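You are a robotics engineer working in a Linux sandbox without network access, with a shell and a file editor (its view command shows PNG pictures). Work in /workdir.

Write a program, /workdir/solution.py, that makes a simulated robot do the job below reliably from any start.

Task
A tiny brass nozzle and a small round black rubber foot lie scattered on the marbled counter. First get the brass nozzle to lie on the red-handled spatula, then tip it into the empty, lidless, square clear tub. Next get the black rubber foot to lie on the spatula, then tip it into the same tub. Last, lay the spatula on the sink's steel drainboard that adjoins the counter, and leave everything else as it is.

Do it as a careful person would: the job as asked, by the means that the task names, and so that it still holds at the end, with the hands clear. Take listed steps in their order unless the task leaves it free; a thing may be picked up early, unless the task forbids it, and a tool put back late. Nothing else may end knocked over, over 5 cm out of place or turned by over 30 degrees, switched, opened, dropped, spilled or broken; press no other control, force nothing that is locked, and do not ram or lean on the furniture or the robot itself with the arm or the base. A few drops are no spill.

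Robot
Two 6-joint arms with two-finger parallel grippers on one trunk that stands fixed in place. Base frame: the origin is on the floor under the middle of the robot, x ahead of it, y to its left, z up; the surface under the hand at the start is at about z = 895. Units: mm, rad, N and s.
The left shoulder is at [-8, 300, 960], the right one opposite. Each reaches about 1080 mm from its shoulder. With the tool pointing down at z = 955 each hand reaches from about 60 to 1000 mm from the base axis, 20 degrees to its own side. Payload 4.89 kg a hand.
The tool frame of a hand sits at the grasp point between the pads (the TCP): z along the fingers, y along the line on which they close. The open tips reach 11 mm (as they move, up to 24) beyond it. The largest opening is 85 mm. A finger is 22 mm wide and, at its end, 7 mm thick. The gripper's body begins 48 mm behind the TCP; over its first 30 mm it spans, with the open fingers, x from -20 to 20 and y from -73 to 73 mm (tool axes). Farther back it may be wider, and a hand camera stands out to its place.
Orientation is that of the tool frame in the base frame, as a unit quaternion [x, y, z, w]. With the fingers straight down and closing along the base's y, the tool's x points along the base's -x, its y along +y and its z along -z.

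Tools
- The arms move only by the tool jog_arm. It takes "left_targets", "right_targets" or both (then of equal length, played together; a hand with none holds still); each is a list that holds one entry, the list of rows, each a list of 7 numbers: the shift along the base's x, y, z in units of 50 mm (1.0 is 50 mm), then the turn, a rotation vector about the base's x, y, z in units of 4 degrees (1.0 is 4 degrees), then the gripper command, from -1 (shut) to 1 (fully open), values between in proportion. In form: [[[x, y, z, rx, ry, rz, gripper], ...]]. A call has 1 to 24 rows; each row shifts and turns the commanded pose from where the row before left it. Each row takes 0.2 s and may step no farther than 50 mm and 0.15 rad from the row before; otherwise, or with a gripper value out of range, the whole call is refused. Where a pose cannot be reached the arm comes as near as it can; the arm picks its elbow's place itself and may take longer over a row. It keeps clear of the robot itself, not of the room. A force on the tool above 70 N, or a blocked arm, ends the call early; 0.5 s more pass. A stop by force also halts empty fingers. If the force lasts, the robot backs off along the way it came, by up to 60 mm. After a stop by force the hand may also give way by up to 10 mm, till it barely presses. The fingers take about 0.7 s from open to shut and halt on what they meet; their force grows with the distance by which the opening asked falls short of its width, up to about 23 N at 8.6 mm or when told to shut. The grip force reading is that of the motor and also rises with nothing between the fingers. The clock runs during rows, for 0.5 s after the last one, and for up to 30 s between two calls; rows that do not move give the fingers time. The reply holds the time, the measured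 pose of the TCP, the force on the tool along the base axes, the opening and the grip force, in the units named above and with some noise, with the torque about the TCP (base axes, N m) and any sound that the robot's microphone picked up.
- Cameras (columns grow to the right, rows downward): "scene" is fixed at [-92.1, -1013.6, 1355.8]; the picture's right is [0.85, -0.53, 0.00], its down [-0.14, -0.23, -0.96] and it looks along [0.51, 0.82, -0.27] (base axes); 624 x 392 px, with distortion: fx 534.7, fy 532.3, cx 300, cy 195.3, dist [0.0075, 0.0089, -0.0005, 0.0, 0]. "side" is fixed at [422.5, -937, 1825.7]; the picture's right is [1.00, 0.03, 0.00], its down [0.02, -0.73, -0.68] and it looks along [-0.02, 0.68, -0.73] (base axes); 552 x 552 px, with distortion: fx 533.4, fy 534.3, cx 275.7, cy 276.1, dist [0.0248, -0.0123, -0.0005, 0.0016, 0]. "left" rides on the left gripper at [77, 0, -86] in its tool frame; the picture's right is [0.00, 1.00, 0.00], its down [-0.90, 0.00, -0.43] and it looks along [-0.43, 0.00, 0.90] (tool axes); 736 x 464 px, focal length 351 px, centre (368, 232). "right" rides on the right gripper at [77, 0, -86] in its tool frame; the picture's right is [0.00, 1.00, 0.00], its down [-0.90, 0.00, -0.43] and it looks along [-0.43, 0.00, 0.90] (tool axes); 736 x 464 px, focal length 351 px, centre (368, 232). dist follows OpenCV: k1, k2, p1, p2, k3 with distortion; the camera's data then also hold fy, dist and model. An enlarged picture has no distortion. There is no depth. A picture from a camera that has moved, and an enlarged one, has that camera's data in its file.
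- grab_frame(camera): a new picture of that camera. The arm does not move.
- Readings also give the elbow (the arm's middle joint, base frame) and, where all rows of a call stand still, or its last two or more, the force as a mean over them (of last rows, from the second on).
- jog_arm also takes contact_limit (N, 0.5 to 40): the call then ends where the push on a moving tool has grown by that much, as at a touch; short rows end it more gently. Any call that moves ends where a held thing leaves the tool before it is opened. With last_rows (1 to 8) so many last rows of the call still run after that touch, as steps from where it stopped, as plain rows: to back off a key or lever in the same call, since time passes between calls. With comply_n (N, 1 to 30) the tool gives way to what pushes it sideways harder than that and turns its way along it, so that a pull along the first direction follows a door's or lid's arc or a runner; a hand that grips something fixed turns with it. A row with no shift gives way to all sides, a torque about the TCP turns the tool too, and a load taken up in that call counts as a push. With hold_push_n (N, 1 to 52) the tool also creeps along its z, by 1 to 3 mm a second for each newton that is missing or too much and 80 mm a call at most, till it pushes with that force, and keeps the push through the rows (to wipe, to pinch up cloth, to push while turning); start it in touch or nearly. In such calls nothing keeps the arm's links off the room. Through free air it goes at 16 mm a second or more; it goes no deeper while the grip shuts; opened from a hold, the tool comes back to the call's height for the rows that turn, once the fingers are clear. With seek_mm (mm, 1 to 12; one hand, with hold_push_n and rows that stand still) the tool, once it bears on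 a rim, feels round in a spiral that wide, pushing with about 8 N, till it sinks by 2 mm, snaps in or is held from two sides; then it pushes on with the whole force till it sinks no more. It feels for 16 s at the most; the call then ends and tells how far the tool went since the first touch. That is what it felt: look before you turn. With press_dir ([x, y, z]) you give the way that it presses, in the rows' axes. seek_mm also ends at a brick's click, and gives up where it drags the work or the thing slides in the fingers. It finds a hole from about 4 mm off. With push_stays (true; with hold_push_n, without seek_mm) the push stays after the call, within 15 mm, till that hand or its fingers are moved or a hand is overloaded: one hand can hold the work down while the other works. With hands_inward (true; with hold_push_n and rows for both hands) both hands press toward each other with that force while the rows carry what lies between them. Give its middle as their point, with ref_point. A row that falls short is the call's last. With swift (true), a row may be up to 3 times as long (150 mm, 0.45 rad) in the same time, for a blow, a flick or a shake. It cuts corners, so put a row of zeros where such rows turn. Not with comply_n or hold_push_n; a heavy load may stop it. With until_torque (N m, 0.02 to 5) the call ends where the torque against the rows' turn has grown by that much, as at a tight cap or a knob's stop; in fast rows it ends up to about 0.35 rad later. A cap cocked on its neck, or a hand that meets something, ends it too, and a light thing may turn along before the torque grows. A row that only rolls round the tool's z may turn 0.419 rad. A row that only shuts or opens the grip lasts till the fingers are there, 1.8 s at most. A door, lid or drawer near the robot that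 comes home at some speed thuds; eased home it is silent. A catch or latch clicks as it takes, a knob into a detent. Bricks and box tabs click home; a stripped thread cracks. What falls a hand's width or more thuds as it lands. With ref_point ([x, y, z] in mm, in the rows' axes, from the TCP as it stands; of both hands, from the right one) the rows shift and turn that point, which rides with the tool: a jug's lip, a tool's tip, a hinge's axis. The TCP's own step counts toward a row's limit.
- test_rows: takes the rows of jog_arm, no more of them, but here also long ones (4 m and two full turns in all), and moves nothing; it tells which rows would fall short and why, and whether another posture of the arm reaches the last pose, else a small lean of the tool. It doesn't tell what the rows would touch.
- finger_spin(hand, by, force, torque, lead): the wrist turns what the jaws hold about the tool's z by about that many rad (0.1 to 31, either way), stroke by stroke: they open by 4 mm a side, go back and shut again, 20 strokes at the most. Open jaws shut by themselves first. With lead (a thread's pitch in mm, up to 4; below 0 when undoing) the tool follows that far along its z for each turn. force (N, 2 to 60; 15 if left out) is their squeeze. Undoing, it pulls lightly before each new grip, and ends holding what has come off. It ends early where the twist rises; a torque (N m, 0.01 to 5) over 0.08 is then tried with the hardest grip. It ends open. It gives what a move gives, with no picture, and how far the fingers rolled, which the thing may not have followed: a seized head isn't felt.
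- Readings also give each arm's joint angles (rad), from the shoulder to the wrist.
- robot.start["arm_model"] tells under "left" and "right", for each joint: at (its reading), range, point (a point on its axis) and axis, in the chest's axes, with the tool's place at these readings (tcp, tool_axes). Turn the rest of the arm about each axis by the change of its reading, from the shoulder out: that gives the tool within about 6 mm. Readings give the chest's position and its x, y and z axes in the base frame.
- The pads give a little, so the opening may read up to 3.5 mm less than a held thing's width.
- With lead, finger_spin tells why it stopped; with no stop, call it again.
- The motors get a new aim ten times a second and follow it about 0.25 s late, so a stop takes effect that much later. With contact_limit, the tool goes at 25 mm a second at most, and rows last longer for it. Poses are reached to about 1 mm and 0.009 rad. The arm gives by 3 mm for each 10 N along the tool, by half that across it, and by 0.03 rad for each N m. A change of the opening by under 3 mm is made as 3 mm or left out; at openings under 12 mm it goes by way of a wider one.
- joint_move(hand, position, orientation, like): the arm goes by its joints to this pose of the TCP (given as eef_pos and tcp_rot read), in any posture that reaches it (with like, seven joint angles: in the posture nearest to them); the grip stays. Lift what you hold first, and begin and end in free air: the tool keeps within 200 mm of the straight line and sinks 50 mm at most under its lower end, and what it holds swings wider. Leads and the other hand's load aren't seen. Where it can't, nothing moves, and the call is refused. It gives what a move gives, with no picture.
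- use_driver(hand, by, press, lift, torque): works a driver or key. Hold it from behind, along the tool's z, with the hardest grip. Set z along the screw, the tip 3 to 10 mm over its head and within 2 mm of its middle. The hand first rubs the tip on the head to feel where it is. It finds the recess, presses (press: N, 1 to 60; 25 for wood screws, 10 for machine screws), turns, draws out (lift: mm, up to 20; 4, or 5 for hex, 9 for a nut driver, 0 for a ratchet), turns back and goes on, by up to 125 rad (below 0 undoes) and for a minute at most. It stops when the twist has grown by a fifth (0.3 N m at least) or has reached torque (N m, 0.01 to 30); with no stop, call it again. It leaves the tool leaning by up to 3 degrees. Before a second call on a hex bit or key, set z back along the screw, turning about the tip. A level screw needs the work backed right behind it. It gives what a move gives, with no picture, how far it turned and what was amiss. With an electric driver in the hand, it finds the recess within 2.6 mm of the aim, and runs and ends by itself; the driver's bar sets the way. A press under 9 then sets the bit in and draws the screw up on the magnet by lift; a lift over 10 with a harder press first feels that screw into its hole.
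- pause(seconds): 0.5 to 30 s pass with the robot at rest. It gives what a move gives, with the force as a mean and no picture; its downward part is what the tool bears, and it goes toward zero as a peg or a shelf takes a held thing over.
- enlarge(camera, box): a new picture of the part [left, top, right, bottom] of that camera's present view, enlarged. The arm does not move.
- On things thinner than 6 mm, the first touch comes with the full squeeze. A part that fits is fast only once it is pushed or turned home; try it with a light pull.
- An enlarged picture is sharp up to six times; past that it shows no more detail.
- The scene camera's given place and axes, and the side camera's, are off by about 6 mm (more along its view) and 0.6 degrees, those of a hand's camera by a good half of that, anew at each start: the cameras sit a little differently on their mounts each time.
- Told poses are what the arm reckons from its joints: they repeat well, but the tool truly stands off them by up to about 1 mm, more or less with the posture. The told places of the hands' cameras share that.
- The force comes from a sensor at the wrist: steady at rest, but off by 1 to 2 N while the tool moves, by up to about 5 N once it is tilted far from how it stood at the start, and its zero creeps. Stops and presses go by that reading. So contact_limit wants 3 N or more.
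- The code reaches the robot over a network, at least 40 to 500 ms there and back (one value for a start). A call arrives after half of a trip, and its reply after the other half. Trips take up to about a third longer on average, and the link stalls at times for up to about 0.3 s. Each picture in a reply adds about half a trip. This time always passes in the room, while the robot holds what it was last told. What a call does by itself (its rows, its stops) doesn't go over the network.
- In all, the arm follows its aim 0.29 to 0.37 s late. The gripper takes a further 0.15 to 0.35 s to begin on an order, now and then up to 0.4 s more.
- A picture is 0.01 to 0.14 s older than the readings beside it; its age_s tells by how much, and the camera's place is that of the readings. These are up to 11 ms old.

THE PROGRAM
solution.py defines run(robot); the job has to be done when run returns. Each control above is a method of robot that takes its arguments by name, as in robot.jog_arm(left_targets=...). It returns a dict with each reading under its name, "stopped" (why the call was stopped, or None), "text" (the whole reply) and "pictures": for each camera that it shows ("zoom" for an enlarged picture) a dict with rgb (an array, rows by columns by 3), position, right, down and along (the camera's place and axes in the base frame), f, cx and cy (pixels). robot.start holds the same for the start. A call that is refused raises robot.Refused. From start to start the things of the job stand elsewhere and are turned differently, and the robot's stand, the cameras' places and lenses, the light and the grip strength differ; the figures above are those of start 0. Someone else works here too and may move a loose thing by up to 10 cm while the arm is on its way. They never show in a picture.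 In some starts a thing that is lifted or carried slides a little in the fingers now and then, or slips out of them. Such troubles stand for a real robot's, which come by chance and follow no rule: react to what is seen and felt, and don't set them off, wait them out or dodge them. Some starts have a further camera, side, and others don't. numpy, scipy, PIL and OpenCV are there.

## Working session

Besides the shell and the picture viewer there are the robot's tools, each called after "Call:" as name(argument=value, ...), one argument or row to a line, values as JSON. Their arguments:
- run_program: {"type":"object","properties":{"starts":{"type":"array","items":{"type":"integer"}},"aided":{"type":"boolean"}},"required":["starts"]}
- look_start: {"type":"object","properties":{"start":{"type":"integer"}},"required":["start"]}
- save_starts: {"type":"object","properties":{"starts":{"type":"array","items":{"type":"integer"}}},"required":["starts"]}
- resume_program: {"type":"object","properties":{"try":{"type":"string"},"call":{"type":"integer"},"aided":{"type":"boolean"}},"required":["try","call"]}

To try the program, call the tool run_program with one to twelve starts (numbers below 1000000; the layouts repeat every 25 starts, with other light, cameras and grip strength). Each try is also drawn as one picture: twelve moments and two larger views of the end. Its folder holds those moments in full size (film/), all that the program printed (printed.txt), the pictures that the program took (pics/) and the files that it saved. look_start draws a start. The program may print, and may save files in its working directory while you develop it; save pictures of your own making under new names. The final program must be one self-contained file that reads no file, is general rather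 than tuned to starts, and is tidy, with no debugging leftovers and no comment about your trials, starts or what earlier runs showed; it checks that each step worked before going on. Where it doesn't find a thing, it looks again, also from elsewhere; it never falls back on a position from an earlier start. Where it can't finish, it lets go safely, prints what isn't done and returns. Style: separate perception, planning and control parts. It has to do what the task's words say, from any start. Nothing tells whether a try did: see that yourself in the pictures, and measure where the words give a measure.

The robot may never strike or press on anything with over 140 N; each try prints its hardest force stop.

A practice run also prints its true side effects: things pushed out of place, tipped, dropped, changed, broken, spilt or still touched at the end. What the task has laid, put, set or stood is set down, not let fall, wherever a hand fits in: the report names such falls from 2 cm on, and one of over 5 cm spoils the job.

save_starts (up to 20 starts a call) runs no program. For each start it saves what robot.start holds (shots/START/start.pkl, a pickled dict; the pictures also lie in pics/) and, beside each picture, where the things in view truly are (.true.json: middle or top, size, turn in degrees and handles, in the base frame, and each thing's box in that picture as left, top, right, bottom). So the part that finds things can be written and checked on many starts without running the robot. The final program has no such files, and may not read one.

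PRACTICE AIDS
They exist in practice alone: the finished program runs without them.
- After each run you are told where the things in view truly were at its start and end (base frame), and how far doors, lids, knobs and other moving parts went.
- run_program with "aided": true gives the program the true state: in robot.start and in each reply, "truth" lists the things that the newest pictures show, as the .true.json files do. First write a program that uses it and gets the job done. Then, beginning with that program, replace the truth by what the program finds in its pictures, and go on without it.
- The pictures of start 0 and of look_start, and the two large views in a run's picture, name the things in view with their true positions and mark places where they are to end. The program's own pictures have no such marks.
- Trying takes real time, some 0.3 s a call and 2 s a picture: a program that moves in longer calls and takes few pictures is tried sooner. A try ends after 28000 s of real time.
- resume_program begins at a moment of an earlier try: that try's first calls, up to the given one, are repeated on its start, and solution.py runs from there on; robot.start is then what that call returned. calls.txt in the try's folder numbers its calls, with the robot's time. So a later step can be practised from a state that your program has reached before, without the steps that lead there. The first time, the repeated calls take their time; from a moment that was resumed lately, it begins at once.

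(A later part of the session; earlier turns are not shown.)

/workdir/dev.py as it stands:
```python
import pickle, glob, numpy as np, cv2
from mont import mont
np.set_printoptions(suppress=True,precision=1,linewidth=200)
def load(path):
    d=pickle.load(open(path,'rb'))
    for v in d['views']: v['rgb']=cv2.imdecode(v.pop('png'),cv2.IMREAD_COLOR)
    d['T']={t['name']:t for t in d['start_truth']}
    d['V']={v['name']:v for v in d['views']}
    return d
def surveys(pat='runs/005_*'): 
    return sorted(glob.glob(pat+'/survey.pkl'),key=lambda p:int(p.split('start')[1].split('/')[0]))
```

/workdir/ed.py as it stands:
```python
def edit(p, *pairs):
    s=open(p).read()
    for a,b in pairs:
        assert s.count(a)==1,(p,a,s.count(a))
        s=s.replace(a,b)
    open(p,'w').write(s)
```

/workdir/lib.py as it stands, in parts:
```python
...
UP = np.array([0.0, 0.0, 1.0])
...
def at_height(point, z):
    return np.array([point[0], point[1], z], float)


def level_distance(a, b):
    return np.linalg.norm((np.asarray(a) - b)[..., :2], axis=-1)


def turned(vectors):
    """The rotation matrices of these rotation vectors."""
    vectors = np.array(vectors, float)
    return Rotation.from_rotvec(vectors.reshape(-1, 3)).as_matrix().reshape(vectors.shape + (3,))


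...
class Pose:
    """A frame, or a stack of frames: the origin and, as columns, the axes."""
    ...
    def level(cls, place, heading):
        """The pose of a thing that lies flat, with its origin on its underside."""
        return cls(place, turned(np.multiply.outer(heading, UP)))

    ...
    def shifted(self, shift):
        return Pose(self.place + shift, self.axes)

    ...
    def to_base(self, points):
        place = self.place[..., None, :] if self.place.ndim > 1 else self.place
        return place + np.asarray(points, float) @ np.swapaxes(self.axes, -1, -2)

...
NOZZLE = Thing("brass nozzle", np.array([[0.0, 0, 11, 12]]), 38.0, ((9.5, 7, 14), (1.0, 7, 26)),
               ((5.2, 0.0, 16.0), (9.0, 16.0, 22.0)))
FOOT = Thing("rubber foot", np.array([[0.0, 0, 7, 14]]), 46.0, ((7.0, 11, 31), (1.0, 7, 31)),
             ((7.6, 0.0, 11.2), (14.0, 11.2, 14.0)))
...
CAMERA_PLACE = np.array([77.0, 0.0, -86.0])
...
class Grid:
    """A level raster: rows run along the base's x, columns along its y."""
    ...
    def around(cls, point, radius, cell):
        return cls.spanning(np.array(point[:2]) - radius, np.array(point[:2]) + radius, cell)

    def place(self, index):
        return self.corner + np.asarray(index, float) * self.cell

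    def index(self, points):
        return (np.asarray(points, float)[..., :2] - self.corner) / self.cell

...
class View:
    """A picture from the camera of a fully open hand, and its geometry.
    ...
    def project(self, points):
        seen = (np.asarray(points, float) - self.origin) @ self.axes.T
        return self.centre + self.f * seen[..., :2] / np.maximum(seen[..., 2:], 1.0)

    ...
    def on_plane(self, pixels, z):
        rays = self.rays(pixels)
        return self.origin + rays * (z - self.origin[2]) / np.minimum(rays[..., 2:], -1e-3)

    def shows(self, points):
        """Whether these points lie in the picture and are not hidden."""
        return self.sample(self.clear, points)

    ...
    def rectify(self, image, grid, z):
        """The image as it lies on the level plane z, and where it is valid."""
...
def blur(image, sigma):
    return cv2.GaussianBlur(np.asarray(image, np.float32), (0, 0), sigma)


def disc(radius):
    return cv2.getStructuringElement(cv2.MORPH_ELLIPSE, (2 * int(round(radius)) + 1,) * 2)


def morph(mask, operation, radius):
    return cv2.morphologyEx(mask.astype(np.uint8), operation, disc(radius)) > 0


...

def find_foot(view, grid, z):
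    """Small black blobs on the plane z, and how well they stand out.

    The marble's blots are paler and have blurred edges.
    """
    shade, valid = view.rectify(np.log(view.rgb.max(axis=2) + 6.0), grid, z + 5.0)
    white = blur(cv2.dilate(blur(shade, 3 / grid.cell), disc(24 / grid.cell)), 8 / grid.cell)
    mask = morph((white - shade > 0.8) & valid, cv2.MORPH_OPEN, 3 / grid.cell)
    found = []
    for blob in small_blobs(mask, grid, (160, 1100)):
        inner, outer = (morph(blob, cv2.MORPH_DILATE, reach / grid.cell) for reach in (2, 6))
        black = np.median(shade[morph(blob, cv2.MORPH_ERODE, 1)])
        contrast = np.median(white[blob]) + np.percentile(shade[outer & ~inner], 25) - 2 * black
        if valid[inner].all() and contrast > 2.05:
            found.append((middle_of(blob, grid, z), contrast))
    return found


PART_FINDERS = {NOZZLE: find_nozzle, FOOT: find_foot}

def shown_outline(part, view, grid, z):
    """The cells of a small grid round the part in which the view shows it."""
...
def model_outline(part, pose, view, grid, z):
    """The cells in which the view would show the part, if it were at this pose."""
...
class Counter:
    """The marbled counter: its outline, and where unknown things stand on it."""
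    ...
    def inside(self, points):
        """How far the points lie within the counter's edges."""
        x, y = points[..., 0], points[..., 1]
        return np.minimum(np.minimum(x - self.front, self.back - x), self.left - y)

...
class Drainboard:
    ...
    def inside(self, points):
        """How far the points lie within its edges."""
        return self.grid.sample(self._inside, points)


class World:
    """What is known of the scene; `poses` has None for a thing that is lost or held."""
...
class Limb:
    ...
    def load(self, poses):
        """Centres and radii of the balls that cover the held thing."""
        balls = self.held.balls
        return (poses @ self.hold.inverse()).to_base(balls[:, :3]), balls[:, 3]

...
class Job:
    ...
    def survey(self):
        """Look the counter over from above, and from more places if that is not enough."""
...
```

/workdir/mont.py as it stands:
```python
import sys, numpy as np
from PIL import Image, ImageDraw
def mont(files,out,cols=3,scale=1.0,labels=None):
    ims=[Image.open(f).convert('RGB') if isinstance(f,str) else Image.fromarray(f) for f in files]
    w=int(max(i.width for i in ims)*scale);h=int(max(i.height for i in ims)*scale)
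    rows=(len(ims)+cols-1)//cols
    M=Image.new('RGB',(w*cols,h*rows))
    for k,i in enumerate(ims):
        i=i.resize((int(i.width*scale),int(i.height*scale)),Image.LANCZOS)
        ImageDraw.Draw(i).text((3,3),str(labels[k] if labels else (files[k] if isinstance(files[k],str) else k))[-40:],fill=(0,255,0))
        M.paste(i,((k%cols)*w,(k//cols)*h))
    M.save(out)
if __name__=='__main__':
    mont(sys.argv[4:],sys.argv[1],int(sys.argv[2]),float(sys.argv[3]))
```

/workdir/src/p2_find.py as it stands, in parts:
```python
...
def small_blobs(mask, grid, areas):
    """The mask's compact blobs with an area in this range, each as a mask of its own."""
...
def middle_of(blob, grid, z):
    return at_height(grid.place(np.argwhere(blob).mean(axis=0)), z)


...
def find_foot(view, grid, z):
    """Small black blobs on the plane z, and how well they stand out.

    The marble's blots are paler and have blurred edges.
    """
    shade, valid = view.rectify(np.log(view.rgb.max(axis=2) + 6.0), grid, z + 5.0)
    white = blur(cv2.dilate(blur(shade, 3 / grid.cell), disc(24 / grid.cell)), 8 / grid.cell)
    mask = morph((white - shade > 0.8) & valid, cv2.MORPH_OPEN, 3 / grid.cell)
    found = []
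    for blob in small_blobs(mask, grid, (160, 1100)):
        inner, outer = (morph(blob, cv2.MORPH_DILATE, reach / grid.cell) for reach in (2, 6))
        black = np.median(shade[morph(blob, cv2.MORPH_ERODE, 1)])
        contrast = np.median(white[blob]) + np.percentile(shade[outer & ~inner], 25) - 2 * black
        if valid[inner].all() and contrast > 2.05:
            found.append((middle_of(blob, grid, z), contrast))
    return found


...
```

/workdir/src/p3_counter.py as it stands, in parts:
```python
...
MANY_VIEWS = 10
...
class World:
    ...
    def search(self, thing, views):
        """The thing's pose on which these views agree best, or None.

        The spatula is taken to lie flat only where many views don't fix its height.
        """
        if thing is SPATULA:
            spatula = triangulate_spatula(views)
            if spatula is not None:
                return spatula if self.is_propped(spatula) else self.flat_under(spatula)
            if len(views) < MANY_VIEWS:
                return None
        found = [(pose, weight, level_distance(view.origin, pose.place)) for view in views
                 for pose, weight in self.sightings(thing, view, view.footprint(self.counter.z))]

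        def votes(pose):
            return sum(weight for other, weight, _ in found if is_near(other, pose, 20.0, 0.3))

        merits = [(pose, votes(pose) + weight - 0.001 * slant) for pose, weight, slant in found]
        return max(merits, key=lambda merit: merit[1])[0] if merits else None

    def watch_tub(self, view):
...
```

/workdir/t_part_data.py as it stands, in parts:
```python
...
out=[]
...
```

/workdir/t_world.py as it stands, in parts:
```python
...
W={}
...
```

```bash
cd /workdir && cp -r src tmp/src_before_foot && python3 - <<'E'
from ed import edit
edit('src/p2_find.py',
('''    """Small black blobs on the plane z, and how well they stand out.

    The marble's blots are paler and have blurred edges.
    """
    shade, valid = view.rectify(np.log(view.rgb.max(axis=2) + 6.0), grid, z + 5.0)
    white = blur(cv2.dilate(blur(shade, 3 / grid.cell), disc(24 / grid.cell)), 8 / grid.cell)
    mask = morph((white - shade > 0.8) & valid, cv2.MORPH_OPEN, 3 / grid.cell)
    found = []
    for blob in small_blobs(mask, grid, (160, 1100)):
        inner, outer = (morph(blob, cv2.MORPH_DILATE, reach / grid.cell) for reach in (2, 6))
        black = np.median(shade[morph(blob, cv2.MORPH_ERODE, 1)])
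        contrast = np.median(white[blob]) + np.percentile(shade[outer & ~inner], 25) - 2 * black
        if valid[inner].all() and contrast > 2.05:
            found.append((middle_of(blob, grid, z), contrast))
    return found
''','''    """Small black discs on the plane z, and how well they stand out.

    The marble's blots are paler, have blurred edges and run out into veins.
    """
    shade, valid = view.rectify(np.log(view.rgb.max(axis=2) + 6.0), grid, z + 5.0)
    white = blur(cv2.dilate(blur(shade, 3 / grid.cell), disc(24 / grid.cell)), 8 / grid.cell)
    depth = cv2.morphologyEx((white - shade) * valid, cv2.MORPH_OPEN, disc(7 / grid.cell))
    darkest = depth > np.maximum(cv2.dilate(depth, disc(20 / grid.cell)) - 0.3, 0.7)
    found = []
    for blob in small_blobs(darkest, grid, (160, 1100)):
        away = cv2.distanceTransform((~blob).astype(np.uint8), cv2.DIST_L2, 5) * grid.cell
        black = np.median(shade[morph(blob, cv2.MORPH_ERODE, 1)])
        edge = np.median(shade[(away > 3) & (away < 7.6)]) - black
        beyond = np.percentile(shade[(away > 9) & (away < 16)], 25) - black
        contrast, apart = np.median(white[blob]) - black + edge, min(edge, beyond)
        if valid[away < 3].all() and contrast > 2.0 and apart > 0.6:
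            found.append((middle_of(blob, grid, z), contrast + 2 * apart - 2.0))
    return found
'''))
E
./build.sh dev; ls runs | sed 's/_start.*//' | sort | uniq -c; cat t_foot4.py | head -50; cat t_part_data.py
```

```text
      1 003
      1 004
     12 005
      6 006
      2 007
     12 008
     12 009
      1 010
      1 011
     12 012
     12 013
      8 014
     12 015
      8 016
      1 017
      6 018
      8 019
import pickle
from dev import *
from lib import *
P=[]
for f in ('tmp/fa.pkl','tmp/fb.pkl'):
    D=pickle.load(open(f,'rb'))
    for o in D:
        g=o['grid']; shade=np.log(o['rgb'].max(2)+6.).astype(np.float32)
        white = blur(cv2.dilate(blur(shade, 3 / g.cell), disc(24 / g.cell)), 8 / g.cell)
        core=cv2.erode(blur((white-shade)*o['valid'],1.0),disc(6/g.cell))
        Fi=g.index(o['F']); peaks=np.argwhere((core==cv2.dilate(core,disc(14)))&(core>0.55)&o['on'])
        items=[(p,False) for p in peaks if np.linalg.norm(p-Fi)*g.cell>30]
        if o['shown'] and (Fi>45).all() and (Fi<np.array(g.shape)-45).all(): items.append((Fi.round().astype(int),True))
        for p,true in items:
            if (p<45).any() or (p>np.array(g.shape)-46).any(): continue
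            s=np.s_[p[0]-45:p[0]+46,p[1]-45:p[1]+46]; pl=g.place(p)
            P.append(dict(rgb=o['rgb'][s].copy(),white=white[s].astype(np.float16),valid=o['valid'][s].copy(),true=true,F=o['F'],off=Fi-p,intub=level_distance(o['T'][:3],pl[None].repeat(1,0)@np.eye(2,3))[0]<90,path=o['path'],name=o['name'],place=pl,origin=o['origin']))
    del D
pickle.dump(P,open('tmp/footp.pkl','wb')); print(len(P),sum(p['true'] for p in P))
import pickle
from dev import *
from lib import *
out=[]
for path in sum([surveys(f'runs/{r}_*') for r in ('008','009','012','014','015')],[]):
    d=load(path); vs=[v for v in d['views'] if v['hand']=='right']; mount=vs[-1].get('mount')
    if mount is None: continue
    for v in vs[9:]:
      for k,H in (('N',11),('F',7)):
        t=v['truth']
        if k not in t or t[k][2]>916: continue
        intub=level_distance(t['T'][:3],t[k][:3])<85
        if v['tcp'][0][2]>(1150 if intub else 1100) or (intub and t[k][4]<50): continue
        V=View(v,'right',v['tcp'][1],mount)
        if V.shows(t[k][None,:3]+[[0,0,0],[15,0,0],[-15,0,0],[0,15,0],[0,-15,0]]).all() and level_distance(v['tcp'][0],t[k][:3])<(150 if intub else 45):
            out.append((k,v,mount,t[k],path,intub))
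pickle.dump(out,open('tmp/parts.pkl','wb'))
import collections; print(collections.Counter((o[0],o[3][4]>50,o[5]) for o in out))
```

```bash
cd /workdir && cat t_world.py | head -30; cat > t_foot8.py <<'E'
import sys,pickle,time
from dev import *
import lib
from lib import *
np.set_printoptions(precision=2)
src=open('tmp/src_before_foot/p2_find.py').read(); old=src[src.index('def find_foot'):src.index('PART_FINDERS')].replace('find_foot','old_foot'); exec(old)
res=[]
for path in sum([surveys(f'runs/{r}_*') for r in sys.argv[2:]],[]):
    d=load(path); vs=d['views']
    if len(vs)<12: continue
    try: W=World([View(v,v['hand'],v['tcp'][1],np.zeros(6)) for v in vs[:11]])
    except Setback as e: print(path,e); continue
    F0=vs[0]['truth'].get('F'); 
    if F0 is not None: print(path,'survey err',None if W.poses[FOOT] is None else level_distance(W.poses[FOOT].place,F0[:3]).round(1),flush=True)
    for i,v in enumerate(vs):
        t=v['truth'].get('F')
        if v['hand']!='right' or t is None or t[2]>916 or t[2]<860: continue
        if i>=11 and level_distance(v['tcp'][0],t[:3])>200: continue
        V=View(v,'right',v['tcp'][1],W.mounts['right'])
        if not V.shows(t[None,:3]+[[0,0,0],[19,0,0],[-19,0,0],[0,19,0],[0,-19,0]]).all() or level_distance(V.origin,t[:3])>300: continue
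        grid=Grid.around(t,230.,1.25); row=[]
        for f in (old_foot,find_foot):
            fd=[(p,w) for p,w in f(V,grid,W.counter.z) if W.counter.inside(p)>5]
            T=[w for p,w in fd if level_distance(p,V.on_plane(V.project(t[:3]),p[2]+5))<10]; Fa=[(w,p) for p,w in fd if level_distance(p,V.on_plane(V.project(t[:3]),p[2]+5))>=10]
            row+=[max(T,default=0),max([w for w,p in Fa],default=0)]
        intub=level_distance(v['truth']['T'][:3],t[:3])<85
        res.append((path,v['name'],i<11,intub,row,t,[p for w,p in Fa]))
        if row[2]<=row[3] or row[3]>0: print('  ',v['name'],'survey' if i<11 else 'close','tub' if intub else '',np.array(row),t,[p for w,p in Fa],flush=True)
pickle.dump(res,open(f'tmp/f8_{sys.argv[1]}.pkl','wb'))
E
(OMP_NUM_THREADS=1 timeout 560 python3 t_foot8.py a 012 019 018 > tmp/f8a.txt 2>&1 &  OMP_NUM_THREADS=1 timeout 560 python3 t_foot8.py b 013 016 014 > tmp/f8b.txt 2>&1; wait); cat tmp/f8a.txt tmp/f8b.txt
```

```text
import time,json
from dev import *
from lib import *
W={}
for path in surveys('runs/006_*'):
    d=load(path); t0=time.time()
    views=[View(v,v['hand'],v['tcp'][1],np.zeros(6)) for v in d['views']]
    w=World(views); T=d['T']
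    c=w.counter
    ins=w.drainboard._inside; cc=w.drainboard.grid.place(np.argwhere(ins>0))
    print(path.split('/')[1],'t',round(time.time()-t0,1),'front',c.front,'back',c.back,'left',c.left,'board',cc.min(0),cc.max(0))
    for th,n in((NOZZLE,'spray jet'),(FOOT,'rubber foot'),(SPATULA,'rubber spatula')):
        p=w.poses[th]; print('   ',n,None if p is None else (p.to_base([38.5*(th is SPATULA),0,0]),np.degrees(p.heading).round(1)),T[n]['centre'] if n in T else None,T[n]['yaw'] if n in T else None)
    w.poses={}; W[round((c.left-104)/50)]=w
pickle.dump(W,open('tmp/worlds.pkl','wb'))
runs/012_start13/survey.pkl survey err 0.5
   156 close tub [0 0 0 0] [ 618. -115.  906.  -19.    0.] []
runs/012_start14/survey.pkl survey err 1.0
   106 close tub [0 0 0 0] [ 606. -479.  906.    1.    0.] []
runs/012_start18/survey.pkl survey err 1.2
   103 close tub [0 0 0 0] [ 708.  -93.  910. -156.  120.] []
   115 close tub [0 0 0 0] [ 708.  -93.  910. -156.  120.] []
runs/012_start21/survey.pkl survey err 1.5
   72 close  [0.   2.23 0.   2.61] [533.  79. 902. -38.   0.] [array([542.97,  75.76, 895.31])]
   111 close tub [0 0 0 0] [ 535. -476.  910.  -26.  119.] []
runs/012_start22/survey.pkl survey err 7.3
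   69 close  [0 0 0 0] [ 655. -205.  902.  -18.    0.] []
   76 close  [0 0 0 0] [ 655. -205.  902.  -18.    0.] []
   84 close  [0 0 0 0] [ 655. -205.  902.  -18.    0.] []
   119 close tub [0 0 0 0] [ 705. -362.  906.   11.    0.] []
runs/012_start23/survey.pkl survey err 1.9
   106 close tub [0 0 0 0] [ 562. -502.  906.  -80.    0.] []
runs/012_start24/survey.pkl survey err 1.9
   69 close  [2.45 2.14 2.89 1.83] [ 554. -105.  902. -141.    0.] [array([ 507.89, -329.69,  894.78])]
   76 close  [2.45 2.13 2.88 1.96] [ 554. -105.  902. -141.    0.] [array([ 506.5 , -325.36,  894.78])]
   135 close tub [0 0 0 0] [ 538. -346.  906. -138.    0.] []
runs/012_start27/survey.pkl survey err 9.9
   101 close tub [0.   2.13 0.   0.  ] [ 626. -435.  907.  127.  172.] []
   113 close tub [0 0 0 0] [ 626. -435.  907.  127.  172.] []
runs/012_start33/survey.pkl survey err 2.0
runs/012_start37/survey.pkl survey err 0.7
runs/012_start38/survey.pkl survey err 1.6
   78 close  [2.68 0.   3.39 2.02] [ 463. -105.  902.  -38.    0.] [array([ 557.38, -154.38,  896.34])]
   85 close  [2.72 0.   3.36 2.04] [ 463. -105.  902.  -38.    0.] [array([ 556.75, -155.  ,  896.34])]
   131 close tub [0 0 0 0] [ 607. -196.  910. -158.  120.] []
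runs/012_start54/survey.pkl survey err 1.4
   123 close tub [0 0 0 0] [ 657. -462.  906.  -47.    0.] []
runs/019_start0/survey.pkl survey err 1.1
   111 close tub [0 0 0 0] [ 452. -493.  910.   59.  120.] []
runs/019_start1/survey.pkl survey err 1.4
   197 close tub [0 0 0 0] [ 612. -375.  906.   -3.    0.] []
runs/019_start2/survey.pkl survey err 8.6
   94 close  [3.05 0.   4.07 1.55] [ 708. -139.  902. -131.    0.] [array([819.6 , -85.23, 894.78])]
   128 close tub [0 0 0 0] [ 628. -428.  906.   44.  180.] []
runs/019_start3/survey.pkl survey err 2.9
   40 close  [0 0 0 0] [536.  45. 902. -53.   0.] []
   41 close  [0 0 0 0] [536.  45. 902. -53.   0.] []
   55 close  [0 0 0 0] [536.  45. 902. -53.   0.] []
   56 close  [0 0 0 0] [536.  45. 902. -53.   0.] []
   104 close  [3.23 0.   0.   4.65] [536.  45. 902. -53.   0.] [array([531.52,  41.59, 894.81])]
   138 close tub [0.   0.   0.   2.47] [ 481. -491.  906.  175.  180.] [array([ 608.5 , -561.  ,  894.81])]
runs/019_start10/survey.pkl survey err 0.9
   270 close tub [0 0 0 0] [ 662. -355.  914. -169.   76.] []
   280 close tub [0 0 0 0] [ 662. -355.  914. -169.   76.] []
runs/019_start12/survey.pkl survey err 3.3
runs/019_start19/survey.pkl survey err 1.7
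   176 close tub [0 0 0 0] [ 612. -315.  906.  125.  180.] []
runs/019_start23/survey.pkl survey err 1.7
   144 close tub [0 0 0 0] [ 556. -530.  906.  -28.  180.] []
runs/018_start0/survey.pkl survey err 2.1
   126 close tub [0 0 0 0] [ 474. -564.  910.   83.  119.] []
runs/018_start1/survey.pkl survey err 1.1
   148 close tub [0 0 0 0] [ 601. -392.  906.   14.  180.] []
runs/018_start2/survey.pkl survey err 8.4
   92 close  [3.03 0.   4.05 1.4 ] [ 708. -139.  902. -131.    0.] [array([819.34, -83.76, 894.42])]
   114 close  [0 0 0 0] [ 413. -330.  906. -161.  119.] []
   168 close  [0 0 0 0] [ 404. -256.  906.  157.  120.] []
   217 close tub [0 0 0 0] [ 595. -362.  910.  -61.  120.] []
   227 close tub [0 0 0 0] [ 595. -362.  910.  -61.  120.] []
runs/018_start3/survey.pkl survey err 3.3
runs/018_start10/survey.pkl survey err 2.0
   158 close tub [0 0 0 0] [ 674. -331.  906. -133.  180.] []
runs/018_start12/survey.pkl survey err 2.9
runs/013_start0/survey.pkl survey err 2.1
runs/013_start1/survey.pkl survey err 4.0
runs/013_start3/survey.pkl survey err 2.8
runs/013_start5/survey.pkl survey err 1.4
runs/013_start6/survey.pkl survey err 2.7
runs/013_start9/survey.pkl survey err 1.8
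runs/013_start10/survey.pkl survey err 0.7
runs/013_start14/survey.pkl survey err 1.1
runs/013_start15/survey.pkl survey err 4.6
runs/013_start17/survey.pkl survey err 0.7
   79 close  [2.56 0.   3.04 3.27] [ 396. -126.  902.  101.    0.] [array([253.64,  44.29, 895.19])]
runs/013_start20/survey.pkl survey err 1.9
runs/013_start23/survey.pkl survey err 2.0
runs/016_start0/survey.pkl survey err 2.1
runs/016_start1/survey.pkl survey err 4.4
runs/016_start2/survey.pkl survey err 8.6
   128 close tub [0 0 0 0] [ 620. -409.  910. -121.  120.] []
runs/016_start3/survey.pkl survey err 3.2
runs/016_start6/survey.pkl survey err 2.4
runs/016_start10/survey.pkl survey err 0.9
runs/016_start12/survey.pkl survey err 3.1
runs/016_start17/survey.pkl survey err 1.0
   89 close  [2.36 0.   2.59 2.75] [ 396. -126.  902.  101.    0.] [array([259.06,  51.87, 895.34])]
   90 close  [2.36 0.   2.54 2.97] [ 396. -126.  902.  101.    0.] [array([258.94,  51.75, 895.34])]
   127 close tub [0 0 0 0] [ 695. -309.  906.  153.    0.] []
runs/014_start1/survey.pkl survey err 1.1
runs/014_start3/survey.pkl survey err 2.9
runs/014_start5/survey.pkl survey err 1.9
runs/014_start9/survey.pkl survey err 2.0
   146 close tub [0 0 0 0] [ 555. -364.  910.  163.  120.] []
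runs/014_start14/survey.pkl survey err 1.0
runs/014_start15/survey.pkl survey err 4.4
runs/014_start17/survey.pkl survey err 1.1
   116 close  [2.36 0.   2.54 2.71] [ 396. -126.  902.  101.    0.] [array([258.48,  52.26, 895.11])]
   151 close tub [0 0 0 0] [ 712. -306.  906.    6.    0.] []
runs/014_start20/survey.pkl survey err 2.2
```

```bash
cd /workdir && cat > t_foot9.py <<'E'
from dev import *
from lib import *
items=[('013_start17',79,(253,44)),('016_start17',89,(259,52)),('016_start17',89,(396,-126)),('012_start24',69,(507,-329)),('012_start38',78,(557,-154)),('019_start3',138,(608,-561)),('019_start2',94,(819,-85)),('012_start22',69,(655,-205)),('019_start3',40,(536,45)),('019_start3',104,(536,45)),('018_start2',114,(413,-330)),('018_start2',168,(404,-256))]
ims=[];lab=[]
for r,n,p in items:
    d=load(f'runs/{r}/survey.pkl'); v=d['V'][n]; V=View(v,'right',v['tcp'][1],d['views'][-1]['mount'] if d['views'][-1]['hand']=='right' else v['mount'])
    g=Grid.around(p,70,0.5); ims.append(V.rectify(V.rgb,g,900)[0].astype(np.uint8)); lab.append(f'{r} {n}')
mont(ims,'tmp/a.png',4,labels=lab)
E
python3 t_foot9.py
```

```text
(no output)
```

View /workdir/tmp/a.png

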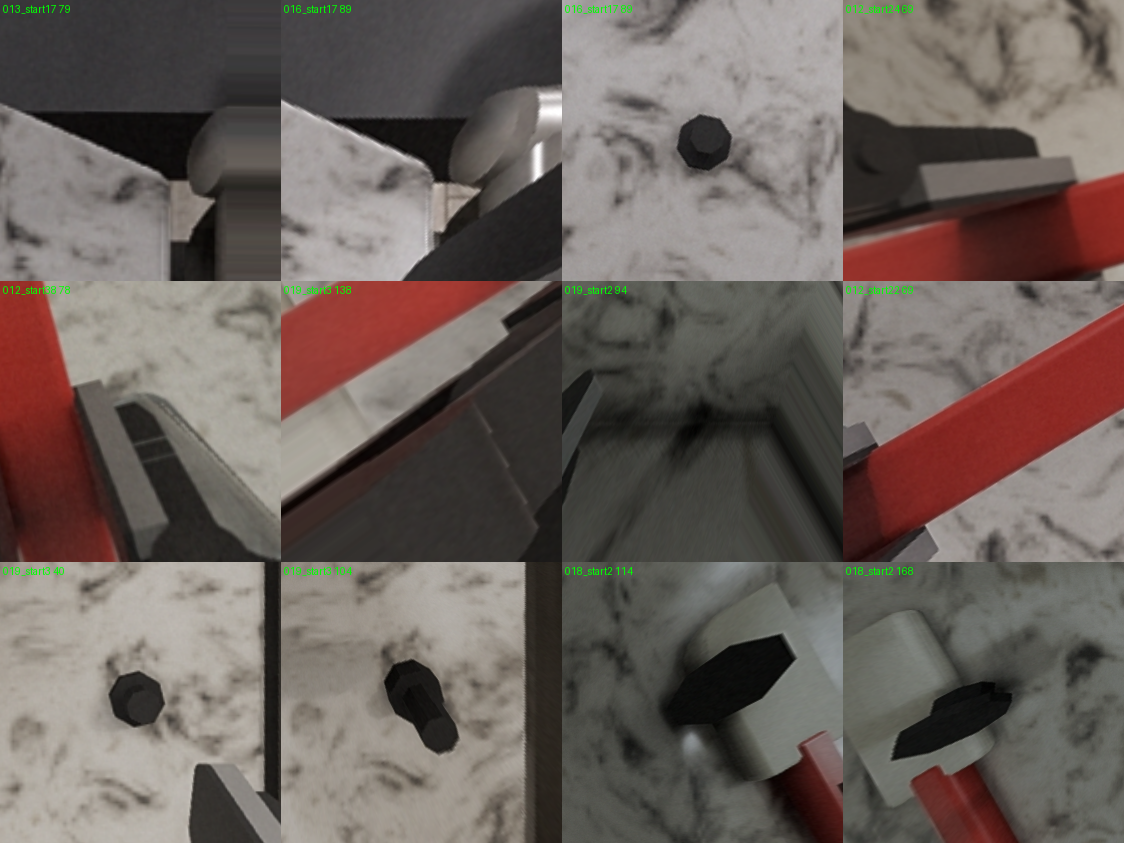

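```bash
cd /workdir && cat > t_foot10.py <<'E'
from dev import *
from lib import *
d=load('runs/019_start3/survey.pkl'); vs=d['views']
W=World([View(v,v['hand'],v['tcp'][1],np.zeros(6)) for v in vs[:11]]); c=W.counter; print(c.front,c.back,c.left)
v=d['V'][40]; V=View(v,'right',v['tcp'][1],W.mounts['right']); print(V.origin,V.project([536,45,902]))
g=Grid.around([536,45],230,1.25); print(find_foot(V,g,c.z))
flat,valid=V.rectify(V.rgb,g,900); flat[~valid]*=0.5; cv2.imwrite('tmp/a.png',cv2.resize(flat[...,::-1],None,fx=2,fy=2))
E
python3 t_foot10.py
```

```text
214.0 827.0 104.5
[ 450.8  -33.7 1153.4] [472.1 260.7]
[][ WARN:0@8.490] global loadsave.cpp:1063 imwrite_ Unsupported depth image for selected encoder is fallbacked to CV_8U.
```

View /workdir/tmp/a.png

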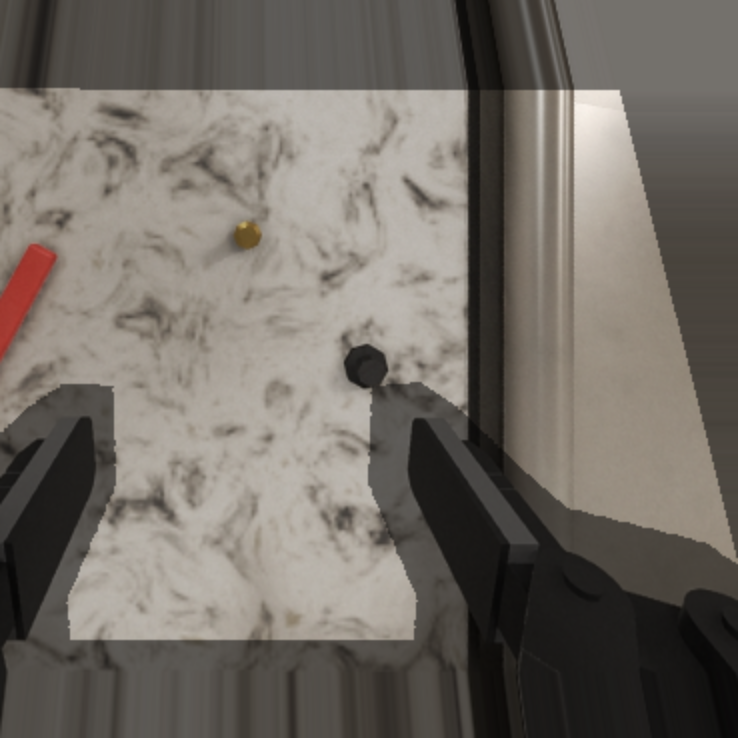

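```bash
cd /workdir && python3 - <<'E'
import pickle,numpy as np
np.set_printoptions(precision=2,suppress=True,linewidth=200)
T,S,F,P=pickle.load(open('tmp/feat.pkl','rb'))
# depth near mid mid25 far15 far25 iqr area
for n,x in (('T',T),('S',S)): print(n,len(x),np.percentile(x[:,0]-x[:,5],[0,5,50,95,99,100]),np.percentile(x[:,0],[0,5,50,95,99,100]),np.percentile(x[:,5]/x[:,0],[0,1,5,50]))
ok=(F[:,0]+F[:,2]>2.0)&(np.minimum(F[:,2],F[:,5])>0.6)
for f,p in zip(F[ok],np.array(P)[ok]): print(p.round(),f,round(f[0]-f[5],2),round(f[5]/f[0],2))
E
```

```text
T 487 [0.02 0.05 0.12 0.27 0.32 0.38] [1.19 1.28 1.45 1.71 1.83 1.92] [0.69 0.77 0.82 0.92]
S 397 [0.09 0.17 0.38 0.65 0.76 0.91] [1.2  1.28 1.46 1.7  1.8  1.88] [0.37 0.44 0.55 0.74]
[262. 108.] [1.73 0.6  0.73 0.6  0.66 0.7  0.1  1.49] 1.03 0.4
[466.  73.] [1.23 0.76 0.85 0.58 0.44 0.77 0.25 1.51] 0.47 0.62
[467.  73.] [1.23 0.76 0.85 0.58 0.44 0.77 0.25 1.51] 0.47 0.62
[469.  73.] [1.23 0.76 0.85 0.58 0.44 0.77 0.25 1.51] 0.47 0.62
[818. -85.] [1.27 0.68 0.82 0.63 0.65 0.76 0.54 0.57] 0.51 0.6
[261. 109.] [1.76 0.98 1.   0.92 0.95 0.99 0.06 0.6 ] 0.78 0.56
[503.  74.] [1.31 0.72 0.79 0.45 0.32 0.74 0.45 0.89] 0.57 0.57
[526.  74.] [1.31 0.72 0.79 0.45 0.32 0.74 0.45 0.89] 0.57 0.57
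[528.  74.] [1.31 0.72 0.79 0.45 0.32 0.74 0.45 0.89] 0.57 0.57
[529.  74.] [1.31 0.72 0.79 0.45 0.32 0.74 0.45 0.89] 0.57 0.57
[571.  73.] [1.26 0.67 0.75 0.41 0.29 0.65 0.4  0.85] 0.6 0.52
[661.  73.] [1.25 0.7  0.77 0.55 0.41 0.69 0.45 1.26] 0.56 0.55
[256.  42.] [1.74 0.85 1.01 0.67 0.83 1.03 0.08 1.18] 0.71 0.59
[262. 110.] [1.82 0.91 1.05 0.46 0.99 1.04 0.07 0.42] 0.78 0.57
[305.  72.] [2.   1.31 1.39 1.21 1.09 1.27 0.34 0.86] 0.73 0.63
[318.  69.] [1.79 0.94 1.05 0.66 0.62 1.   0.42 0.84] 0.79 0.56
[318.  70.] [1.79 0.94 1.05 0.66 0.62 1.   0.42 0.84] 0.79 0.56
[ 523. -528.] [1.25 0.51 0.76 0.51 0.73 0.89 0.27 0.5 ] 0.36 0.71
[ 524. -529.] [1.25 0.51 0.76 0.51 0.73 0.89 0.27 0.5 ] 0.36 0.71
[817. -84.] [1.23 0.65 0.79 0.57 0.61 0.71 0.47 0.55] 0.52 0.58
[584. 121.] [1.24 0.64 0.78 0.58 0.52 0.65 0.45 0.78] 0.59 0.52
[584. 122.] [1.24 0.64 0.78 0.58 0.52 0.65 0.45 0.78] 0.59 0.52
[246.  28.] [1.96 0.6  1.16 0.13 0.78 1.08 0.09 1.26] 0.87 0.55
[257.  46.] [1.72 0.81 1.01 0.73 0.8  1.01 0.11 1.11] 0.71 0.59
```

```bash
cd /workdir && python3 - <<'E'
from ed import edit
edit('src/p2_find.py',
('''    """Small black discs on the plane z, and how well they stand out.
''','''    """Small black discs on the plane z, and how cleanly they stand out (up to 1).
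'''),
('''    depth = cv2.morphologyEx((white - shade) * valid, cv2.MORPH_OPEN, disc(7 / grid.cell))
    darkest = depth > np.maximum(cv2.dilate(depth, disc(20 / grid.cell)) - 0.3, 0.7)
''','''    dark = cv2.morphologyEx((white - shade) * valid, cv2.MORPH_OPEN, disc(7 / grid.cell))
    darkest = dark > np.maximum(cv2.dilate(dark, disc(20 / grid.cell)) - 0.3, 0.7)
'''),
('''        contrast, apart = np.median(white[blob]) - black + edge, min(edge, beyond)
        if valid[away < 3].all() and contrast > 2.0 and apart > 0.6:
            found.append((middle_of(blob, grid, z), contrast + 2 * apart - 2.0))
''','''        depth, apart = np.median(white[blob]) - black, min(edge, beyond)
        if valid[away < 3].all() and depth + edge > 2.0 and apart > 0.6:
            found.append((middle_of(blob, grid, z), (apart / depth) ** 3))
'''))
edit('src/p3_counter.py',
('''        The spatula is taken to lie flat only where many views don't fix its height.
''','''        It takes many views to trust a doubtful sighting, or to take it that a
        spatula whose height they don't fix lies flat.
'''),
('''        merits = [(pose, votes(pose) + weight - 0.001 * slant) for pose, weight, slant in found]
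''','''        merits = [(pose, votes(pose) + weight - 0.001 * slant) for pose, weight, slant in found
                  if votes(pose) > 0.6 or len(views) >= MANY_VIEWS]
'''))
E
./build.sh dev
(OMP_NUM_THREADS=1 timeout 570 python3 t_foot8.py a 012 019 018 > tmp/f8a.txt 2>&1 &  OMP_NUM_THREADS=1 timeout 570 python3 t_foot8.py b 013 016 014 > tmp/f8b.txt 2>&1; wait); cat tmp/f8a.txt tmp/f8b.txt | grep -v 'tub \[0 0 0 0'
python3 - <<'E'
import pickle,numpy as np
R=pickle.load(open('/workdir/tmp/f8_a.pkl','rb'))+pickle.load(open('/workdir/tmp/f8_b.pkl','rb'))
for s,t in ((1,0),(0,0),(0,1)):
    x=np.array([r[4] for r in R if r[2]==s and r[3]==t]); print('survey',s,'tub',t,len(x),'old miss',(x[:,0]==0).sum(),'new miss',(x[:,2]==0).sum(),np.percentile(x[x[:,2]>0,2],[0,1,5,25,50]).round(2))
E
```

```text
runs/012_start13/survey.pkl survey err 1.7
runs/012_start14/survey.pkl survey err 1.7
runs/012_start18/survey.pkl survey err 0.3
runs/012_start21/survey.pkl survey err 1.4
   72 close  [0.   2.23 0.   0.59] [533.  79. 902. -38.   0.] [array([542.97,  75.76, 895.31])]
runs/012_start22/survey.pkl survey err 0.6
   69 close  [0 0 0 0] [ 655. -205.  902.  -18.    0.] []
   76 close  [0 0 0 0] [ 655. -205.  902.  -18.    0.] []
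   84 close  [0 0 0 0] [ 655. -205.  902.  -18.    0.] []
runs/012_start23/survey.pkl survey err 0.4
runs/012_start24/survey.pkl survey err 0.6
   69 close  [2.45 2.14 0.79 0.37] [ 554. -105.  902. -141.    0.] [array([ 507.89, -329.69,  894.78])]
   76 close  [2.45 2.13 0.78 0.5 ] [ 554. -105.  902. -141.    0.] [array([ 506.5 , -325.36,  894.78])]
runs/012_start27/survey.pkl survey err 2.5
   101 close tub [0.   2.13 0.   0.  ] [ 626. -435.  907.  127.  172.] []
runs/012_start33/survey.pkl survey err 1.3
runs/012_start37/survey.pkl survey err 0.7
runs/012_start38/survey.pkl survey err 1.5
   78 close  [2.68 0.   0.78 0.3 ] [ 463. -105.  902.  -38.    0.] [array([ 557.38, -154.38,  896.34])]
   85 close  [2.72 0.   0.77 0.3 ] [ 463. -105.  902.  -38.    0.] [array([ 556.75, -155.  ,  896.34])]
runs/012_start54/survey.pkl survey err 1.1
runs/019_start0/survey.pkl survey err 1.6
runs/019_start1/survey.pkl survey err 2.0
runs/019_start2/survey.pkl survey err 3.2
   94 close  [3.05 0.   0.62 0.21] [ 708. -139.  902. -131.    0.] [array([819.6 , -85.23, 894.78])]
runs/019_start3/survey.pkl survey err 1.8
   40 close  [0 0 0 0] [536.  45. 902. -53.   0.] []
   41 close  [0 0 0 0] [536.  45. 902. -53.   0.] []
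   55 close  [0 0 0 0] [536.  45. 902. -53.   0.] []
   56 close  [0 0 0 0] [536.  45. 902. -53.   0.] []
   104 close  [3.23 0.   0.   0.66] [536.  45. 902. -53.   0.] [array([531.52,  41.59, 894.81])]
   138 close tub [0.  0.  0.  0.1] [ 481. -491.  906.  175.  180.] [array([ 608.5 , -561.  ,  894.81])]
runs/019_start10/survey.pkl survey err 1.3
runs/019_start12/survey.pkl survey err 3.4
runs/019_start19/survey.pkl survey err 0.6
runs/019_start23/survey.pkl survey err 0.3
runs/018_start0/survey.pkl survey err 1.8
runs/018_start1/survey.pkl survey err 1.7
runs/018_start2/survey.pkl survey err 2.4
   92 close  [3.03 0.   0.62 0.19] [ 708. -139.  902. -131.    0.] [array([819.34, -83.76, 894.42])]
   114 close  [0 0 0 0] [ 413. -330.  906. -161.  119.] []
   168 close  [0 0 0 0] [ 404. -256.  906.  157.  120.] []
runs/018_start3/survey.pkl survey err 1.5
runs/018_start10/survey.pkl survey err 1.4
runs/018_start12/survey.pkl survey err 3.1
runs/013_start0/survey.pkl survey err 1.7
runs/013_start1/survey.pkl survey err 1.7
runs/013_start3/survey.pkl survey err 1.9
runs/013_start5/survey.pkl survey err 0.9
runs/013_start6/survey.pkl survey err 2.3
runs/013_start9/survey.pkl survey err 0.2
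runs/013_start10/survey.pkl survey err 1.0
runs/013_start14/survey.pkl survey err 1.7
runs/013_start15/survey.pkl survey err 1.8
runs/013_start17/survey.pkl survey err 1.4
   79 close  [2.56 0.   0.54 0.24] [ 396. -126.  902.  101.    0.] [array([253.64,  44.29, 895.19])]
runs/013_start20/survey.pkl survey err 0.4
runs/013_start23/survey.pkl survey err 0.3
runs/016_start0/survey.pkl survey err 1.8
runs/016_start1/survey.pkl survey err 1.9
runs/016_start2/survey.pkl survey err 2.5
runs/016_start3/survey.pkl survey err 1.9
runs/016_start6/survey.pkl survey err 1.6
runs/016_start10/survey.pkl survey err 1.2
runs/016_start12/survey.pkl survey err 1.9
runs/016_start17/survey.pkl survey err 1.0
   89 close  [2.36 0.   0.58 0.19] [ 396. -126.  902.  101.    0.] [array([259.06,  51.87, 895.34])]
   90 close  [2.36 0.   0.6  0.2 ] [ 396. -126.  902.  101.    0.] [array([258.94,  51.75, 895.34])]
runs/014_start1/survey.pkl survey err 1.9
runs/014_start3/survey.pkl survey err 1.4
runs/014_start5/survey.pkl survey err 0.8
runs/014_start9/survey.pkl survey err 0.6
runs/014_start14/survey.pkl survey err 1.8
runs/014_start15/survey.pkl survey err 1.8
runs/014_start17/survey.pkl survey err 1.1
   116 close  [2.36 0.   0.59 0.2 ] [ 396. -126.  902.  101.    0.] [array([258.48,  52.26, 895.11])]
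runs/014_start20/survey.pkl survey err 0.6
survey 1 tub 0 176 old miss 0 new miss 0 [0.51 0.53 0.56 0.64 0.71]
survey 0 tub 0 571 old miss 34 new miss 11 [0.25 0.33 0.44 0.62 0.72]
survey 0 tub 1 74 old miss 34 new miss 29 [0.41 0.42 0.46 0.54 0.6 ]
```

```bash
cd /workdir && cat > t_top_data.py <<'E'
import sys,pickle
from dev import *
from lib import *
out=[]
for path in sum([surveys(f'runs/{r}_*') for r in sys.argv[1:]],[]):
    d=load(path); vs=[v for v in d['views'] if v['hand']=='right']; mount=vs[-1]['mount']
    for a,v in zip(vs[9:],vs[10:]):
      if v['name']!=a['name']+1: continue
      t=v['truth']
      k=min('NF',key=lambda k:level_distance(t[k][:3],v['tcp'][0]+v['tcp'][1]@CAMERA_PLACE))
      top=50<t[k][4]<150
      ground=903. if t[k][2]-(903 if top and k=='N' else 906 if top or k=='N' else 902)>5 else 895.
      v=dict(v); v['png']=cv2.imencode('.png',v.pop('rgb'))[1]
      out.append((k,v,mount,t[k],ground,top,path))
pickle.dump(out,open('tmp/top.pkl','wb'))
import collections; print(collections.Counter((o[0],o[5],o[6][5:8]) for o in out))
E
python3 t_top_data.py 019 018 016
cat > t_top2.py <<'E'
import sys,pickle
from dev import *
import lib
from lib import *
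D=pickle.load(open('tmp/top.pkl','rb'))
def scores(part,view,place,shown_outline):
    grid, z, length = Grid.around(place, 26.0, 0.25), place[2] + 8.0, part.cylinders[-1][-1]
    shown = shown_outline(part, view, grid, z)
    middle = middle_of(shown, grid, z)
    def fit(pose):
        pose = pose.shifted(at_height(middle - pose.to_base(length / 2 * UP), 0.0))
        pose = pose.shifted(middle - middle_of(model_outline(part, pose, view, grid, z), grid, z))
        outline = model_outline(part, pose, view, grid, z)
        return (outline & shown).sum() / (outline | shown).sum(), pose
    on_stem, on_head = Pose(place, np.eye(3)), Pose(place + length * UP, turned([0.0, np.pi, 0.0]))
    standing = max(fit(on_stem)[0], fit(on_head)[0])
    overlap, pose = max((fit(Pose.level(place, heading) @ part.toppled) for heading in np.radians(np.arange(0, 360, 6))), key=lambda fit: fit[0])
    im=(255*(view.rectify(view.rgb,grid,z)[0]/255.)**0.6).astype(np.uint8); im[shown&~morph(shown,cv2.MORPH_ERODE,1)]=(0,255,0)
    m=model_outline(part,pose,view,grid,z); im[m&~morph(m,cv2.MORPH_ERODE,1)]=(255,0,0)
    return standing,overlap,im
def evaluate(kind,f,runs=('019',),show=True):
    R=[]
    for k,v,mount,t,ground,top,path in D:
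        if k!=kind or path[5:8] not in runs: continue
        v=dict(v,rgb=cv2.imdecode(v['png'],cv2.IMREAD_COLOR)); V=View(v,'right',v['tcp'][1],mount)
        s,o,im=scores({'N':NOZZLE,'F':FOOT}[k],V,at_height(t,ground),f); R.append((top,s,o,im,f"{path[6:8]}_{path[14:16].strip('/')} t{t[4]:.0f} s{s:.2f} o{o:.2f}"))
    T=sorted([r for r in R if r[0]],key=lambda r:r[2]-r[1]); S=sorted([r for r in R if not r[0]],key=lambda r:r[1]-r[2])
    np.set_printoptions(precision=2)
    print(kind,'top margin',np.array([r[2]-r[1] for r in T])[:12],'o',np.sort([r[2] for r in T])[:6],len(T),'\n  stand margin',np.array([r[2]-r[1] for r in S])[:6],len(S))
    if show:
        X=T[:14]+S[:14]; mont([r[3] for r in X],'tmp/a.png',7,labels=[r[4] for r in X])
if __name__=='__main__': evaluate(sys.argv[1],shown_outline)
E
python3 t_top2.py N; cp tmp/a.png tmp/b.png;  python3 t_top2.py F
```

```text
Counter({('F', np.False_, '019'): 25, ('N', np.False_, '016'): 21, ('N', np.False_, '019'): 20, ('F', np.False_, '016'): 16, ('N', np.False_, '018'): 11, ('N', np.True_, '018'): 11, ('F', np.True_, '019'): 10, ('F', np.False_, '018'): 9, ('F', np.True_, '018'): 9, ('N', np.True_, '019'): 8})
N top margin [-0.08  0.11  0.22  0.23  0.27  0.32  0.32  0.32] o [0.5  0.6  0.85 0.86 0.89 0.9 ] 8 
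  stand margin [-0.32 -0.34 -0.34 -0.35 -0.35 -0.36] 20
F top margin [-0.04 -0.    0.    0.03  0.05  0.11  0.11  0.13  0.15  0.15] o [0.62 0.67 0.78 0.88 0.89 0.93] 10 
  stand margin [-0.07 -0.09 -0.1  -0.11 -0.14 -0.14] 25
```

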